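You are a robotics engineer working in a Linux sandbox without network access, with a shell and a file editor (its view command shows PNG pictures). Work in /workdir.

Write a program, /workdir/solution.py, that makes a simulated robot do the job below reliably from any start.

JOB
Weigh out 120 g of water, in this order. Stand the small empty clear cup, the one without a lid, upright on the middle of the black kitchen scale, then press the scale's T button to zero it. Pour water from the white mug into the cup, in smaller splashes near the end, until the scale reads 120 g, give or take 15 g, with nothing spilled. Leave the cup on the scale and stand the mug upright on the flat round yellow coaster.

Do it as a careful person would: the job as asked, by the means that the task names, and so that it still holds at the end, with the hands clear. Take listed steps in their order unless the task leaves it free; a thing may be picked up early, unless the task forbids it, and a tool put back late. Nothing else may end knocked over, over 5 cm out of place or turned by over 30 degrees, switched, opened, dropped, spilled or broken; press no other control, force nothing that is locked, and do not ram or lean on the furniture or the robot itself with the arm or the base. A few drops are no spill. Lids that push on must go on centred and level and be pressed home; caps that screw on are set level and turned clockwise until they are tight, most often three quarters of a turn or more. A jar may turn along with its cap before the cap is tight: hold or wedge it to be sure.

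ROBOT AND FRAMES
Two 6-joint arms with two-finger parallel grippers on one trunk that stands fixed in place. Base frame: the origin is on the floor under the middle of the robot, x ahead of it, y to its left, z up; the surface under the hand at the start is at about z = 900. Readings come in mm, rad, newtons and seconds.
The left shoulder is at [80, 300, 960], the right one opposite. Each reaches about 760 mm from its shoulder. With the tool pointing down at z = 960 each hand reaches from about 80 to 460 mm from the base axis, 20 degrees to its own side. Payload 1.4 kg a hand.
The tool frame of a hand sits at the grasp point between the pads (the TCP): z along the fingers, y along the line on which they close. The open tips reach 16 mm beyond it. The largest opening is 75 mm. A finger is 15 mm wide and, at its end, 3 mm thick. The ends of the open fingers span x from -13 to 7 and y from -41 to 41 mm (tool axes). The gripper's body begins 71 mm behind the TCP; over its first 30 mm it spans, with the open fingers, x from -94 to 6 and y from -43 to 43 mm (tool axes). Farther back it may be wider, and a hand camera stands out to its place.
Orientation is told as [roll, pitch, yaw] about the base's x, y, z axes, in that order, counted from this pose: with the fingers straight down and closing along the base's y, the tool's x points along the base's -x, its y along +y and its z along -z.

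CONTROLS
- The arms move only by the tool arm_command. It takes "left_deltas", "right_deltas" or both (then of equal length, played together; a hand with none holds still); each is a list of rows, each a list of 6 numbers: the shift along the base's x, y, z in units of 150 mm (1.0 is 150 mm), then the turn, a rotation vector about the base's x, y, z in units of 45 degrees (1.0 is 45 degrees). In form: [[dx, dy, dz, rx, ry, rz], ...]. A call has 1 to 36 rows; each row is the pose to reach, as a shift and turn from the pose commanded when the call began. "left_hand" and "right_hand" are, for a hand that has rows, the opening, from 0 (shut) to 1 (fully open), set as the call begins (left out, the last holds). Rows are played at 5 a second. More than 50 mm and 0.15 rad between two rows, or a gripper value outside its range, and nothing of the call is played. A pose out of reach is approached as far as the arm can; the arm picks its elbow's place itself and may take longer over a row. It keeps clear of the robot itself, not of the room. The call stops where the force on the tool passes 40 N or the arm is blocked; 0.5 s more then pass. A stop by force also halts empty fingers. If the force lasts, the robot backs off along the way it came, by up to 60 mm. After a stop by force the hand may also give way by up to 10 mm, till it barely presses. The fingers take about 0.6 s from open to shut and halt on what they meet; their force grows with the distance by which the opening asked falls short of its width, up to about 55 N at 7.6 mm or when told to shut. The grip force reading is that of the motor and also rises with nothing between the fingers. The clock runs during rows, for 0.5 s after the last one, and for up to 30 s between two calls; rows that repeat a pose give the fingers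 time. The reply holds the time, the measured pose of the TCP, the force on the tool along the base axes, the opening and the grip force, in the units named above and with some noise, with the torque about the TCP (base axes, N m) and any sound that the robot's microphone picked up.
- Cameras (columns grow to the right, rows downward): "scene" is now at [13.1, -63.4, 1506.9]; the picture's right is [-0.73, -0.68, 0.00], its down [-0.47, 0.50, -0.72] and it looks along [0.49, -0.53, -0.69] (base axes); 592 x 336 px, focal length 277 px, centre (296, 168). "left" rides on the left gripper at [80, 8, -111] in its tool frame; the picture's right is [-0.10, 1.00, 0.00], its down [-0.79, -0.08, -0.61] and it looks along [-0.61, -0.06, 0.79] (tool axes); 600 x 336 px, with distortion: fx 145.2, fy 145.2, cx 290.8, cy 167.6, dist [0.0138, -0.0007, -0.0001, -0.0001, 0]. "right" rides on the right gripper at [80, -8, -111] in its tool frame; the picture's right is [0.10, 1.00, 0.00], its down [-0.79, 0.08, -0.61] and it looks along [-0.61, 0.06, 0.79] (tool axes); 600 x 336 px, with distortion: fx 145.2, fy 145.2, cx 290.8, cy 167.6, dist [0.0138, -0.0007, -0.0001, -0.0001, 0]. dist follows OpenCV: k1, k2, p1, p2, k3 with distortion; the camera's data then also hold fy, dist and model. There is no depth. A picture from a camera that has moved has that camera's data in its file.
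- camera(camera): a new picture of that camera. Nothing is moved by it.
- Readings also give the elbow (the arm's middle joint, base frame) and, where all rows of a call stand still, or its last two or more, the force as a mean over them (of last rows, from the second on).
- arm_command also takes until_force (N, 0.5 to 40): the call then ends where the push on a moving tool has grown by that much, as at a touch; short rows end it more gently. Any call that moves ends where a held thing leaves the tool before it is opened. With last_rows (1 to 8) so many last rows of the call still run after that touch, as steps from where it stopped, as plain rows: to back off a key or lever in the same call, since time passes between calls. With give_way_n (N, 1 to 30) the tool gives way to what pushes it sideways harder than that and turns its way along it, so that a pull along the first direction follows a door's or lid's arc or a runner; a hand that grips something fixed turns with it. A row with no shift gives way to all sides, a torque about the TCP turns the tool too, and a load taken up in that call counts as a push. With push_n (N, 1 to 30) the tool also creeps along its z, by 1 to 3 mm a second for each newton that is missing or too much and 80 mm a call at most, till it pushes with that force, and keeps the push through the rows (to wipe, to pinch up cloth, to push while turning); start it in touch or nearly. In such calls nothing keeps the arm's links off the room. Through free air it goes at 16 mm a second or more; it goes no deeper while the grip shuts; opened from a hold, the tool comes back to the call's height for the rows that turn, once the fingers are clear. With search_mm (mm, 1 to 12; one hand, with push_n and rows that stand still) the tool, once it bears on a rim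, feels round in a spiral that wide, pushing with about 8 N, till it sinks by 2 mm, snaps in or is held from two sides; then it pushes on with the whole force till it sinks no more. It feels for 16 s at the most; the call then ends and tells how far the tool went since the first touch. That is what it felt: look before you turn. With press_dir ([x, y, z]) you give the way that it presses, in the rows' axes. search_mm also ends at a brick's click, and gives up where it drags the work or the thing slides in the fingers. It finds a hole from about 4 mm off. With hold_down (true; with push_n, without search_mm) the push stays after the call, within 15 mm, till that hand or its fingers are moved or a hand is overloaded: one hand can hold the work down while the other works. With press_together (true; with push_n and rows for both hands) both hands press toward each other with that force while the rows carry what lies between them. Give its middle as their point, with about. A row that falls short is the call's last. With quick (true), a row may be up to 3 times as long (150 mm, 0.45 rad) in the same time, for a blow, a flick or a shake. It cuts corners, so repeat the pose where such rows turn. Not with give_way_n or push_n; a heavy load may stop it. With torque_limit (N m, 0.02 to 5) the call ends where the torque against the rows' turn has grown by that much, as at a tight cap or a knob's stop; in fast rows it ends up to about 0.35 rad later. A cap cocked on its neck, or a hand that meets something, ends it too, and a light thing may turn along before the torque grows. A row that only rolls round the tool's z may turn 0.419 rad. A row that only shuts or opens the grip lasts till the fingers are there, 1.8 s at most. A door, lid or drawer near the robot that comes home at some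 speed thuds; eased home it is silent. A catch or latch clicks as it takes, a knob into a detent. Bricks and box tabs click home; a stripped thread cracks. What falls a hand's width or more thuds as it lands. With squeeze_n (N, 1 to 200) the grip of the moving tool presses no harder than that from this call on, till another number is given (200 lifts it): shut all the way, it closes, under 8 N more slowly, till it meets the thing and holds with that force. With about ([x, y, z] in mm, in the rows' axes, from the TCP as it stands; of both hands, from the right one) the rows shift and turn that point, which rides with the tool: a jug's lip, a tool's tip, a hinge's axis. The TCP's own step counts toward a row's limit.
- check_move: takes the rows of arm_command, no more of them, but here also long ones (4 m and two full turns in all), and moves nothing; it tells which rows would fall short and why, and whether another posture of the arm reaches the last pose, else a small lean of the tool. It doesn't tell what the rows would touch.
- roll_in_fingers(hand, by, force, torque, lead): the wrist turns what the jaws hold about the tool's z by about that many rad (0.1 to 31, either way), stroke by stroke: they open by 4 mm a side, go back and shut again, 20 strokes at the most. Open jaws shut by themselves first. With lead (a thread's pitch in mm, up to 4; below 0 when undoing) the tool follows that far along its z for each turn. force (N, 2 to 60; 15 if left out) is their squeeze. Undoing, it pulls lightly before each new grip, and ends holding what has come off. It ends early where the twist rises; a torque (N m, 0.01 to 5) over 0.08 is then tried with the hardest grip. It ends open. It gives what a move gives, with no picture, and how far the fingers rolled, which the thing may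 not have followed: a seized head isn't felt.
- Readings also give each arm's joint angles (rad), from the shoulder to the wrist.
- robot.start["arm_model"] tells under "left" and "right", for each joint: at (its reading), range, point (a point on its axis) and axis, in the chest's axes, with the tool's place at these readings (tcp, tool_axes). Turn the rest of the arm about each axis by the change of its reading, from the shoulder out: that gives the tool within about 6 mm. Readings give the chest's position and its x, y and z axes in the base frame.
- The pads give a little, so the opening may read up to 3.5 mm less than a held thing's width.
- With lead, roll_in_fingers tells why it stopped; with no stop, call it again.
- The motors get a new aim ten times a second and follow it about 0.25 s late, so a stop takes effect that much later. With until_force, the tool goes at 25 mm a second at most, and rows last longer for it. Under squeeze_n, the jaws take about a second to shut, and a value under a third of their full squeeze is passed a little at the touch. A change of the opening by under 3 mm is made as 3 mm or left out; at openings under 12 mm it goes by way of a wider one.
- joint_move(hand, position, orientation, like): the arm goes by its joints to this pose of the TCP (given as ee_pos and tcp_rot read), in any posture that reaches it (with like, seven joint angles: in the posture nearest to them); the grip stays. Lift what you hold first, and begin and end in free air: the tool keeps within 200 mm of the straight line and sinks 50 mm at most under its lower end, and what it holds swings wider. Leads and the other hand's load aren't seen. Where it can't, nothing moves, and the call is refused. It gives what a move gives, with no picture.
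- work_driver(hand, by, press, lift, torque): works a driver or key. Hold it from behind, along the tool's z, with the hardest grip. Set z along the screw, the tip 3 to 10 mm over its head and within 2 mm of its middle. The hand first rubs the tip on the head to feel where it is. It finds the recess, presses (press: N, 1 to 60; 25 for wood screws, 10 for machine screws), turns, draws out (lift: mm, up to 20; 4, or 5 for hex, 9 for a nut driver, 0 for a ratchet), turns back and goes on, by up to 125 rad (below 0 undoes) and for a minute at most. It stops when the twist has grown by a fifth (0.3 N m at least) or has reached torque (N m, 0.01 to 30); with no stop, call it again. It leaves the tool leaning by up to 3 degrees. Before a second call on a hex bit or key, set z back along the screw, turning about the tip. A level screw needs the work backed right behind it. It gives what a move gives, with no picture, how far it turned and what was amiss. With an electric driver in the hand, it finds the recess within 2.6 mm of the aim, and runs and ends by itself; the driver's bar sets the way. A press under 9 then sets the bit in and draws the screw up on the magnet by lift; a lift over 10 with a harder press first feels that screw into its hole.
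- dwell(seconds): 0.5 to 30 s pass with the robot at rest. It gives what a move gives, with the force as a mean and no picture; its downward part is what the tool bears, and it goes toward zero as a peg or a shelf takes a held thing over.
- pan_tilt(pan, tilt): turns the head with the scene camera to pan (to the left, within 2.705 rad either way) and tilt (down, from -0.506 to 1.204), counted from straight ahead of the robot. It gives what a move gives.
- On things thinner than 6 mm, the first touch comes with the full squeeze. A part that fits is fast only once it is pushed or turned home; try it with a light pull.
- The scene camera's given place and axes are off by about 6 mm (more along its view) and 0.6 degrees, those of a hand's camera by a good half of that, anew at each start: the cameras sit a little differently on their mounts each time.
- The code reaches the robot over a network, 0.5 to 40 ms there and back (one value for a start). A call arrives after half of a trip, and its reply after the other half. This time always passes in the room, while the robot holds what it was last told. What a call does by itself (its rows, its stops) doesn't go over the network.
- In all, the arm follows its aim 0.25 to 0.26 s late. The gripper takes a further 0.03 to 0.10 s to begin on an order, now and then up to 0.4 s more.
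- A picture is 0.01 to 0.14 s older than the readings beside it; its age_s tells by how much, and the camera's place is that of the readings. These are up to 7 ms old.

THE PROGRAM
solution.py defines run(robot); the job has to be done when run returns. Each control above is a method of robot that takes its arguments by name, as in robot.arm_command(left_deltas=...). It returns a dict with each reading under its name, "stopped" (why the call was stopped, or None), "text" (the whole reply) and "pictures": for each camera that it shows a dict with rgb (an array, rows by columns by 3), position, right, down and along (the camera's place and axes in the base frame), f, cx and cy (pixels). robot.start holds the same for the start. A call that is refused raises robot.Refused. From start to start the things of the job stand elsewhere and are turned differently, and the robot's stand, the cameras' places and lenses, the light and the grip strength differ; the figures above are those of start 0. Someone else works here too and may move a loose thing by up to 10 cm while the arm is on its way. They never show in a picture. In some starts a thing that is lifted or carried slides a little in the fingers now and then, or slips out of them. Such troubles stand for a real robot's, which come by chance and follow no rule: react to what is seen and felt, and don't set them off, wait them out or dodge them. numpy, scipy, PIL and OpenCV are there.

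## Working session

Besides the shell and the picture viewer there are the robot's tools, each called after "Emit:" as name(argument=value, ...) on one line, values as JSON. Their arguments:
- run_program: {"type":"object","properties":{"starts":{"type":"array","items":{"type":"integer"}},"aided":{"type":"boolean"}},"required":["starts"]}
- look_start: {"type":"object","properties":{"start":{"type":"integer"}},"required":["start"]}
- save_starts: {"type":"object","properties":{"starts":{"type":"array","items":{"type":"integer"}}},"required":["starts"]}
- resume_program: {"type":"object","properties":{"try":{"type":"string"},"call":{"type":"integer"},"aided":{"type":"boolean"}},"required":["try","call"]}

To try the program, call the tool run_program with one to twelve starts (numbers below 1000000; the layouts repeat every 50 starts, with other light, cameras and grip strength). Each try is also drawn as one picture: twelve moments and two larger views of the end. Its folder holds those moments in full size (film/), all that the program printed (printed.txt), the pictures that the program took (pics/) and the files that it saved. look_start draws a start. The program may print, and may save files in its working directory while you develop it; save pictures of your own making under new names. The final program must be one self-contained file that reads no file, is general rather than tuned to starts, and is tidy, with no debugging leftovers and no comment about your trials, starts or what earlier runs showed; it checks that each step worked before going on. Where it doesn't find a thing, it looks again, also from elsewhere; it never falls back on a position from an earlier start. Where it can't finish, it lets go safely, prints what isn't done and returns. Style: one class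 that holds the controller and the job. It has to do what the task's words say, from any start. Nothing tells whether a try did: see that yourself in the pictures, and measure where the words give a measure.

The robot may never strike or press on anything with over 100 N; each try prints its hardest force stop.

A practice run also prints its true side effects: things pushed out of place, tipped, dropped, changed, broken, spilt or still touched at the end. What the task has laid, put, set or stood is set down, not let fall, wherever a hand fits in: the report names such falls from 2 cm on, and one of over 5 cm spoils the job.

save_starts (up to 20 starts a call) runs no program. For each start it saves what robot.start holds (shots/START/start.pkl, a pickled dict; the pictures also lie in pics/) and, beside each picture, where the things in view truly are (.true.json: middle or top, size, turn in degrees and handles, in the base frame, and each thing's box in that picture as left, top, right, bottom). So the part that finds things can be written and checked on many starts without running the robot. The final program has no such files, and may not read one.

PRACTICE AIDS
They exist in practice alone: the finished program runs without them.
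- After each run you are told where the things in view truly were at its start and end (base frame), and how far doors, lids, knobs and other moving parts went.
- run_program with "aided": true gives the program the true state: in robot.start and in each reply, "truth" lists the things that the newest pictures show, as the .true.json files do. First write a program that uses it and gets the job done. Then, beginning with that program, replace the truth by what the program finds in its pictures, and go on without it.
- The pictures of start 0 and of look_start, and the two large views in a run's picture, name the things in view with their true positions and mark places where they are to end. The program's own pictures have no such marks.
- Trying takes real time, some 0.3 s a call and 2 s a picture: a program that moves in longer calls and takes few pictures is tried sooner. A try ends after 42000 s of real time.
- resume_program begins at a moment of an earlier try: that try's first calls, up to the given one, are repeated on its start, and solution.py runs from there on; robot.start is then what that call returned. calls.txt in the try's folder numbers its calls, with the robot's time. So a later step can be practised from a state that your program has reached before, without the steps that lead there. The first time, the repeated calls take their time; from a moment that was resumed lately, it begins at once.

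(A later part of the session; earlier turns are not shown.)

View /tmp/m.png

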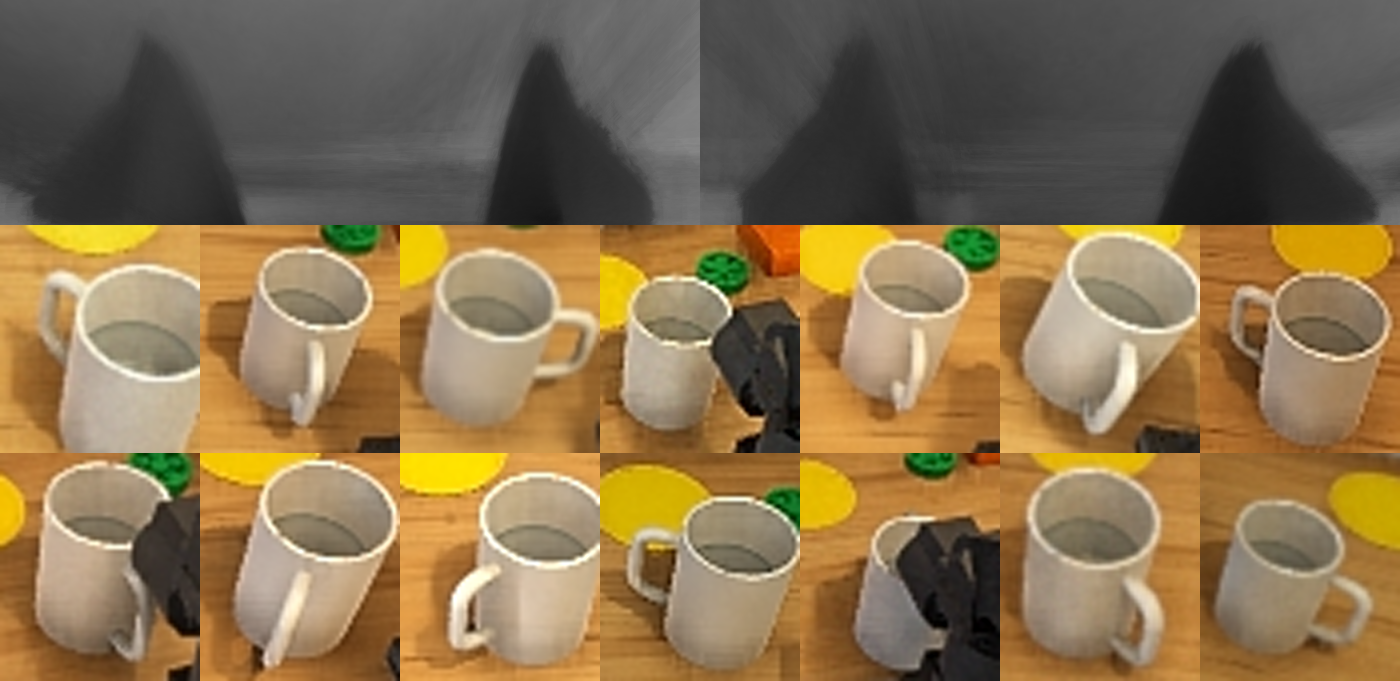

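```bash
cd /workdir; ls; cat dev/kin.py; cat dev/viz.py; cat dev/base.py; cat py
```

```text
dev
pics
py
runs
shots
solution.py
start0
import numpy as np, pickle, json
from scipy.spatial.transform import Rotation as Rot
def rv(v): return Rot.from_rotvec(v).as_matrix()
DOWN=np.diag([-1.,1,-1])
def aim(az,pitch,roll=0):
    """az heading, pitch from vertical (deg)"""
    return rv([0,0,np.radians(az)])@rv([0,-np.radians(pitch),0])@DOWN@rv([0,0,np.radians(roll)])
class Arm:
    def __init__(s,m,chest=(0,0,960)):
        k=[0,1,3,4,5,6]
        s.at=np.array(m['at'])[k]; s.rng=np.array(m['range'])[k]; s.pt=np.array(m['point'])[k]+chest; s.ax=np.array(m['axis'])[k]
        s.ax/=np.linalg.norm(s.ax,axis=1)[:,None]
        s.tcp=np.array(m['tcp'])+chest; s.R=Rot.from_matrix(np.array(m['tool_axes']).T).as_matrix()
    def fk(s,q,full=False):
        R=np.eye(3); t=np.zeros(3); P=[];A=[]
        for i in range(6):
            P.append(R@s.pt[i]+t);A.append(R@s.ax[i])
            Ri=rv(s.ax[i]*(q[i]-s.at[i])); t=t+R@(s.pt[i]-Ri@s.pt[i]); R=R@Ri
        if full: return R@s.tcp+t,R@s.R,np.array(P),np.array(A)
        return R@s.tcp+t,R@s.R
    def ik(s,p,R,q=None):
        q=s.at.copy() if q is None else np.array(q,float)
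        for it in range(80):
            p0,R0,P,A=s.fk(q,True)
            e=np.r_[p-p0,200*Rot.from_matrix(R@R0.T).as_rotvec()]
            if np.linalg.norm(e)<0.3: break
            J=np.vstack([np.cross(A,p0-P).T,200*A.T])
            dq=np.linalg.solve(J.T@J+100*np.eye(6),J.T@e)
            dq*=min(1,0.4/abs(dq).max())
            q=np.clip(q+dq,s.rng[:,0],s.rng[:,1])
        return q,np.linalg.norm(e)
def load(s):
    d=pickle.load(open(f'/workdir/shots/{s}/start.pkl','rb'))
    th={}
    for c in ['left','right','scene']:
        for t in json.load(open(f'/workdir/shots/{s}/pics/000_{c}.true.json'))['things']: th[t['name']]=t
    return d,th
if __name__=='__main__':
    np.set_printoptions(precision=2,suppress=True)
    d,th=load(1)
    a=Arm(d['arm_model']['right'])
    print(d['arm_model']['right'])
    for z in (925,965,1050):
      for pitch in (0,20,30,45,60,70,80,90):
        ok=[r for r in range(100,820,10) if a.ik(np.array([60+r,-300,z]),aim(0,pitch))[1]<1]
        print(z,pitch,ok[0],ok[-1],a.ik(np.array([60+ok[0],-300,z]),aim(0,pitch))[0],a.ik(np.array([60+ok[-1],-300,z]),aim(0,pitch))[0])
    for pitch in (45,60,70):
      for r in (400,500,600):
        ok=[az for az in range(-180,180,10) if a.ik(np.array([60+r,-300,965]),aim(az,pitch))[1]<1]
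        print(pitch,r,ok[:1],ok[-1:])
import numpy as np, cv2, json, sys
sys.path.insert(0,'/workdir/dev')
from kin import *
np.set_printoptions(precision=2,suppress=True,linewidth=200)
def loadpic(f):
    c=json.load(open(f[:-4]+'.json')); c['rgb']=cv2.imread(f)[:,:,::-1].copy(); return c
def proj(c,P):
    P=np.asarray(P,float)-c['position']
    M=np.array([c['right'],c['down'],c['along']])
    q=P@M.T; x=q[...,0]/q[...,2]; y=q[...,1]/q[...,2]
    if 'dist' in c:
        k1,k2,p1,p2,k3=c['dist']; r=x*x+y*y; g=1+k1*r+k2*r*r+k3*r**3
        x,y=x*g+2*p1*x*y+p2*(r+2*x*x),y*g+p1*(r+2*y*y)+2*p2*x*y
    return np.stack([c['f']*x+c['cx'],c.get('fy',c['f'])*y+c['cy']],-1)
def ring(c,r,z,n=60):
    a=np.linspace(0,2*np.pi,n); return np.c_[c[0]+r*np.cos(a),c[1]+r*np.sin(a),np.full(n,z)]
def tile(c,box,sc,curves=(),flip=False):
    x0,y0,x1,y1=box
    im=cv2.resize(c['rgb'][y0:y1,x0:x1,::-1],None,fx=sc,fy=sc,interpolation=cv2.INTER_CUBIC)
    for P in curves:
        uv=(proj(c,P)-[x0,y0])*sc-0.5
        cv2.polylines(im,[np.int32(uv*16)],False,(255,0,255),1,cv2.LINE_AA,4)
    return im[::-1,::-1] if flip else im
def grid(ims,cols):
    h=max(i.shape[0] for i in ims); w=max(i.shape[1] for i in ims)
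    ims=[cv2.copyMakeBorder(np.ascontiguousarray(i),0,h-i.shape[0],0,w-i.shape[1],0) for i in ims]
    while len(ims)%cols: ims.append(ims[0]*0)
    return np.vstack([np.hstack(ims[i:i+cols]) for i in range(0,len(ims),cols)])
import numpy as np, pickle, time, cv2
from scipy.spatial.transform import Rotation as Rot
np.set_printoptions(precision=2,suppress=True,linewidth=200)
def rv(v): return Rot.from_rotvec(v).as_matrix()
def lg(R): return Rot.from_matrix(R).as_rotvec()
DOWN=np.diag([-1.,1,-1])
def aim(az,pitch,roll=0):
    return rv([0,0,np.radians(az)])@rv([0,-np.radians(pitch),0])@DOWN@rv([0,0,np.radians(roll)])
def hd(az): return np.array([np.cos(np.radians(az)),np.sin(np.radians(az)),0])
Z=np.array([0,0,1.])
class B:
    def __init__(s,robot):
        s.r=robot; s.s=robot.start; s.truth={}; s.note(robot.start)
    def note(s,rep):
        for t in rep.get('truth') or []: s.truth[t['name']]=t
        if 'left_ee_pos' in rep: s.s=rep
        return rep
    def pose(s,h):
        return np.array(s.s[h+'_ee_pos']),Rot.from_euler('xyz',s.s[h+'_tcp_rot']).as_matrix()@DOWN
    def delta(s,h,dp,dr=(0,0,0),grip=None,step=30,ang=0.12,hold=0,**kw):
        dp=np.array(dp,float);dr=np.array(dr,float)
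        n=int(max(1,np.ceil(np.linalg.norm(dp)/step),np.ceil(np.linalg.norm(dr)/ang)))
        n=min(n,36-hold)
        rows=[np.r_[dp/150,dr/(np.pi/4)]*min(1,(i+1)/n) for i in range(n+hold)]
        kw[h+'_deltas']=[r.tolist() for r in rows]
        if grip is not None: kw[h+'_hand']=grip
        rep=s.note(s.r.arm_command(**kw))
        if rep['stopped']: print('STOP',rep['stopped'])
        return rep
    def go(s,h,p,R=None,**kw):
        p0,R0=s.pose(h)
        R=R0 if R is None else R
        rep=s.delta(h,np.array(p)-p0,lg(R@R0.T),**kw)
        p1,R1=s.pose(h)
        print('go',h,np.array(p),'err',p1-p,np.degrees(lg(R1@R.T)),'F',rep[h+'_ft_force'],'gap',rep[h+'_finger_gap'],'t',rep['time_s'])
        return rep
    def pic(s,c):
        return s.note(s.r.camera(camera=c))['pictures'][c]
    def az(s,h,p):
        return np.degrees(np.arctan2(p[1]-(300 if h=='left' else -300),p[0]-60))
#!/bin/bash
rm -f /tmp/m.png
PYTHONPATH=/workdir/dev:/workdir:$PYTHONPATH exec python3 "$@"
```

```bash
cd /workdir; cat dev/v0.py; cat solution.py | tail -80; ls runs; cat dev/sheet.py
```

```text
import numpy as np, cv2
from types import SimpleNamespace as NS
from scipy.spatial.transform import Rotation as Rot
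from scipy.optimize import least_squares
def rv(v): return Rot.from_rotvec(v).as_matrix()
def lg(R): return Rot.from_matrix(R).as_rotvec()
DOWN=np.diag([-1.,1,-1])
def view(c):
    rgb=c['rgb'].astype(np.float32); r,g,b=rgb.transpose(2,0,1)
    ax=Rot.from_matrix(np.array([c['right'],c['down'],c['along']]).T).as_matrix()
    m=dict(luma=rgb.mean(2),dark=-(r-0.6*b),yellow=(np.minimum(r,g)-b)-0.55*(np.maximum(r,g)-b))
    return NS(rgb=rgb,pos=np.array(c['position'],float),ax=ax,f=np.array([c['f'],c.get('fy',c['f'])]),c=np.array([c['cx'],c['cy']])-0.5,dist=c.get('dist',[0]*5),m=m)
def project(v,P,pose=None):
    pos,ax=pose or (v.pos,v.ax)
    q=(P-pos)@ax; z=np.maximum(q[...,2],1e-3); x=q[...,0]/z; y=q[...,1]/z
    k1,k2,p1,p2,k3=v.dist; r=np.minimum(x*x+y*y,9); g=1+r*(k1+r*(k2+r*k3))
    return np.stack([x*g+2*p1*x*y+p2*(r+2*x*x),y*g+p1*(r+2*y*y)+2*p2*x*y],-1)*v.f+v.c
def sample(m,uv):
    u=np.clip(uv,-9,9999).reshape(-1,uv.shape[-2],2).astype(np.float32)
    return cv2.remap(m,u,None,cv2.INTER_LINEAR,borderMode=cv2.BORDER_CONSTANT,borderValue=(np.nan,)*4).reshape(uv.shape[:-1]+m.shape[2:])
def outline(v,P,pose=None,gap=3):
    uv=project(v,P,pose); idx=cv2.convexHull(np.clip(uv,-3000,3000).astype(np.float32),returnPoints=False)[:,0]
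    H=P[np.r_[idx,idx[0]]]; h=np.clip(uv[np.r_[idx,idx[0]]],-200,800)
    s=np.r_[0,np.cumsum(np.linalg.norm(np.diff(h,axis=0),axis=1))]
    t=np.arange(0,s[-1]-0.2,gap)
    at=lambda t:np.stack([np.interp(t,s,H[:,k]) for k in range(3)],-1)
    Q=at(t); d=project(v,at(t+0.1),pose)-project(v,Q,pose); d/=np.linalg.norm(d,axis=1)[:,None]+1e-12
    return Q,np.c_[d[:,1],-d[:,0]]
def rrect(a,b,r,z,cx=0):
    out=[]
    for k,(sx,sy) in enumerate(((1,1),(-1,1),(-1,-1),(1,-1))):
        t=np.linspace(0,np.pi/2,7)+k*np.pi/2
        out.append(np.c_[cx+sx*(a-r)+r*np.cos(t),sy*(b-r)+r*np.sin(t),np.full(7,z)])
    return np.vstack(out)
def circ(r,z,n=36):
    t=np.arange(n)*2*np.pi/n; return np.c_[r*np.cos(t),r*np.sin(t),np.full(n,z)]
def edges(v,cue,Q,n,pose,w,thr):
    uv=project(v,Q,pose); t=np.arange(-w-1,w+1.01,0.5)
    pr=sample(v.m[cue],uv[:,None]+t[None,:,None]*n[:,None])
    g=np.nan_to_num(pr[:,:-4]-pr[:,4:]); t=t[2:-2]
    k=np.clip(np.argmax(g*(1-0.3*(t/w)**2),1),1,len(t)-2); i=np.arange(len(k))
    a,b,c=g[i,k-1],g[i,k],g[i,k+1]
    off=t[k]+0.25*np.clip((c-a)/np.maximum(2*b-a-c,1e-3),-2,2)
    ok=(b>thr)&np.isfinite(pr).all(1)
    return Q[ok],n[ok],(uv+off[:,None]*n)[ok]
def shapes(S,C,g):
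    return [(np.vstack([rrect(110,85,g[0],18),rrect(110,85,g[0],g[1]),rrect(110-g[2],85-g[2],g[0],0)])+S,'dark',20),
            (rrect(g[4],g[5],0.2,18,g[3])+S,'luma',25),(np.vstack([circ(56,0),circ(56,4)])+C,'yellow',15)]
def locate(v,tcp,sh,x=None):
    pose=lambda x:(tcp+x[3:]+rv(x[:3])@(v.pos-tcp),rv(x[:3])@v.ax)
    if x is None:
        a=np.radians(np.arange(-12,12.1,2)); G=np.stack(np.meshgrid(a,a,a),-1).reshape(-1,3); Rs=rv(G); sc=0
        for P,cue,thr in sh:
            Q,n=outline(v,P,None,6); m=cv2.GaussianBlur(v.m[cue],(0,0),2)
            if not len(Q): continue
            uv=project(v,tcp+np.einsum('pi,gij->gpj',Q-tcp,Rs))
            sc=sc+np.clip(np.nan_to_num(sample(m,uv-4*n)-sample(m,uv+4*n))/thr/3,-1,1).sum(1)
        x=np.r_[G[np.argmax(sc)],0,0,0]
    for w in (8,5,3,2.5):
        E=[edges(v,cue,*o,pose(x),w,thr) for P,cue,thr in sh for o in [outline(v,P,pose(x))] if len(o[0])]
        Q,n,uv=[np.vstack(e) for e in zip(*E)]; wt=np.ones(len(Q))
        for it in range(3):
            f=lambda x:((project(v,Q,pose(x))-uv)*n).sum(1)
            r=least_squares(lambda x:np.r_[f(x)*wt,x[:3]/0.1,x[3:]/6],x,method='lm'); x=r.x
            wt=1/np.sqrt(1+(f(x)/(0.2*w))**2)
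    cov=np.linalg.inv(r.jac.T@r.jac)
    return x,pose(x),(np.abs(f(x))<0.7).sum(),len(Q),np.sqrt(np.diag(cov)),E
import numpy as np, pickle, time, cv2
from scipy.spatial.transform import Rotation as Rot
np.set_printoptions(precision=2,suppress=True,linewidth=200)
def rv(v): return Rot.from_rotvec(v).as_matrix()
def lg(R): return Rot.from_matrix(R).as_rotvec()
DOWN=np.diag([-1.,1,-1])
def aim(az,pitch,roll=0):
    return rv([0,0,np.radians(az)])@rv([0,-np.radians(pitch),0])@DOWN@rv([0,0,np.radians(roll)])
def hd(az): return np.array([np.cos(np.radians(az)),np.sin(np.radians(az)),0])
Z=np.array([0,0,1.])
class B:
    def __init__(s,robot):
        s.r=robot; s.s=robot.start; s.truth={}; s.note(robot.start)
    def note(s,rep):
        for t in rep.get('truth') or []: s.truth[t['name']]=t
        if 'left_ee_pos' in rep: s.s=rep
        return rep
    def pose(s,h):
        return np.array(s.s[h+'_ee_pos']),Rot.from_euler('xyz',s.s[h+'_tcp_rot']).as_matrix()@DOWN
    def delta(s,h,dp,dr=(0,0,0),grip=None,step=30,ang=0.12,hold=0,**kw):
        dp=np.array(dp,float);dr=np.array(dr,float)
        n=int(max(1,np.ceil(np.linalg.norm(dp)/step),np.ceil(np.linalg.norm(dr)/ang)))
        n=min(n,36-hold)
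        rows=[np.r_[dp/150,dr/(np.pi/4)]*min(1,(i+1)/n) for i in range(n+hold)]
        kw[h+'_deltas']=[r.tolist() for r in rows]
        if grip is not None: kw[h+'_hand']=grip
        rep=s.note(s.r.arm_command(**kw))
        if rep['stopped']: print('STOP',rep['stopped'])
        for k in rep:
            if 'short' in k: print(k,rep[k])
        return rep
    def go(s,h,p,R=None,**kw):
        p0,R0=s.pose(h)
        R=R0 if R is None else R
        rep=s.delta(h,np.array(p)-p0,lg(R@R0.T),**kw)
        p1,R1=s.pose(h)
        print('go',h,np.array(p),'err',p1-p,np.degrees(lg(R1@R.T)),'F',rep[h+'_ft_force'],'gap',rep[h+'_finger_gap'],'t',rep['time_s'])
        return rep
    def pic(s,c):
        return s.note(s.r.camera(camera=c))['pictures'][c]
    def az(s,h,p):
        return np.degrees(np.arctan2(p[1]-(300 if h=='left' else -300),p[0]-60))
def run(robot):
    b=B(robot); b.note(robot.dwell(seconds=0.5)); b.pic('scene')
    b.go('left',[470,240,975],aim(-10,22,-25),grip=0,squeeze_n=200)
    cup=np.array(b.truth['rinsing cup']['centre']); a=b.az('right',cup)-8
    side=np.cross(Z,hd(a))
    Rrel=aim(0,60).T   # mug axes (x away from handle) in tool
    def mug():
        p,R=b.pose('right'); m=b.truth['plastic mug']
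        best=None
        for r in np.arange(-10,10,0.5):
          for y in np.arange(-6,6,1):
            for x in np.arange(-4,4.1,2):
              M=R@rv(np.radians([x,y,r]))@Rrel
              e=np.sum((M@[-53.5,0,8]-(np.array(m['handles'][0])-m['centre']))**2)+(np.degrees(np.arccos(M[2,2]))-m['tilt'])**2+0.02*(x*x+y*y+r*r)
              if best is None or e<best[0]: best=(e,M)
        M=best[1]; return R.T@M, R.T@(np.array(m['centre'])+M@[19.5,0,-55]-p)
    Rm,pm=mug(); print(pm,np.degrees(lg(Rm@Rrel.T)))
    def pose(t,h=9,back=12):
        M=rv(-np.radians(t)*hd(a))@rv([0,0,np.radians(a)])
        lip=np.r_[cup[:2],1003+h/np.sin(np.radians(t))+(35-back)/np.tan(np.radians(t))]-back*side
        R=M@Rm.T; return lip-M@[0,41,110]-R@pm,R
    b.delta('right',[0,0,50],step=10)
    b.go('right',*pose(35,35,40),step=10,ang=0.03)
    b.go('right',*pose(38,20,15),step=5,ang=0.03)
    b.go('right',*pose(44),step=5,ang=0.03);b.go('right',*pose(44),step=5,ang=0.03)
    last=pose(44); log=[]
    for t in (47,50,53,56,59,54,61,56,62,57,63,58,64,59):
        n=pose(t)
        b.delta('right',n[0]-last[0],lg(n[1]@last[1].T),ang=0.02); last=n
        for w in (0,0.8,2):
            if w: b.note(robot.dwell(seconds=w))
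            log.append((t,b.s['time_s'],b.pic('left')))
        m=b.truth['plastic mug']
        p,R=b.pose('right');M=R@Rm
        print(t,round(np.degrees(np.arccos(M[2,2])),1),m['tilt'],'lip',p+R@pm+M@[0,41,110],b.truth['rinsing cup']['centre'])
    pickle.dump(log,open('log.pkl','wb'))
004_start4
005_start4
006_start59
006_start61
006_start72
006_start80
008_start4
009_start4
010_start4
import sys,glob,os
from viz import *
D=glob.glob(f'/workdir/runs/{int(sys.argv[1]):03d}_*')[0]+'/pics/'
cols=int(sys.argv[2]); sc=float(sys.argv[3]); box=tuple(map(int,sys.argv[4].split(',')))
fs=sum([sorted(glob.glob(D+'*'+p+'*.png')) for p in sys.argv[5:]],[])
ims=[]
for f in fs:
    im=np.ascontiguousarray(tile(loadpic(f),box,sc,[], 'scene' not in f)); cv2.putText(im,os.path.basename(f)[:-4],(3,14),0,0.5,(255,0,255),1); ims.append(im)
cv2.imwrite('/tmp/m.png',grid(ims,cols))
```

```bash
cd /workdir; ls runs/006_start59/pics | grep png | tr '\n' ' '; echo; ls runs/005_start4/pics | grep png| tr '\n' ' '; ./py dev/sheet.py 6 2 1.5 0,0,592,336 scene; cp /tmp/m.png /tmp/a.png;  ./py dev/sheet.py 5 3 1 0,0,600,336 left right
```

```text
000_left.png 000_right.png 000_scene.png 007_scene.png 009_scene.png 011_scene.png 013_scene.png 015_left.png 017_left.png 020_left.png 022_left.png 024_left.png 026_left.png 029_left.png 031_left.png 034_left.png 036_left.png 040_right.png 043_right.png 045_right.png 047_right.png 049_right.png 052_right.png 054_right.png 056_right.png 059_right.png 061_right.png 
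000_left.png 000_right.png 000_scene.png 003_scene.png 007_left.png 010_left.png 012_left.png 014_left.png 015_right.png 021_left.png 024_left.png 028_left.png 029_right.png 037_left.png 039_left.png 041_left.png 045_right.png 047_right.png 052_right.png 053_left.png 054_scene.png 060_right.png 061_left.png 062_scene.png 
```

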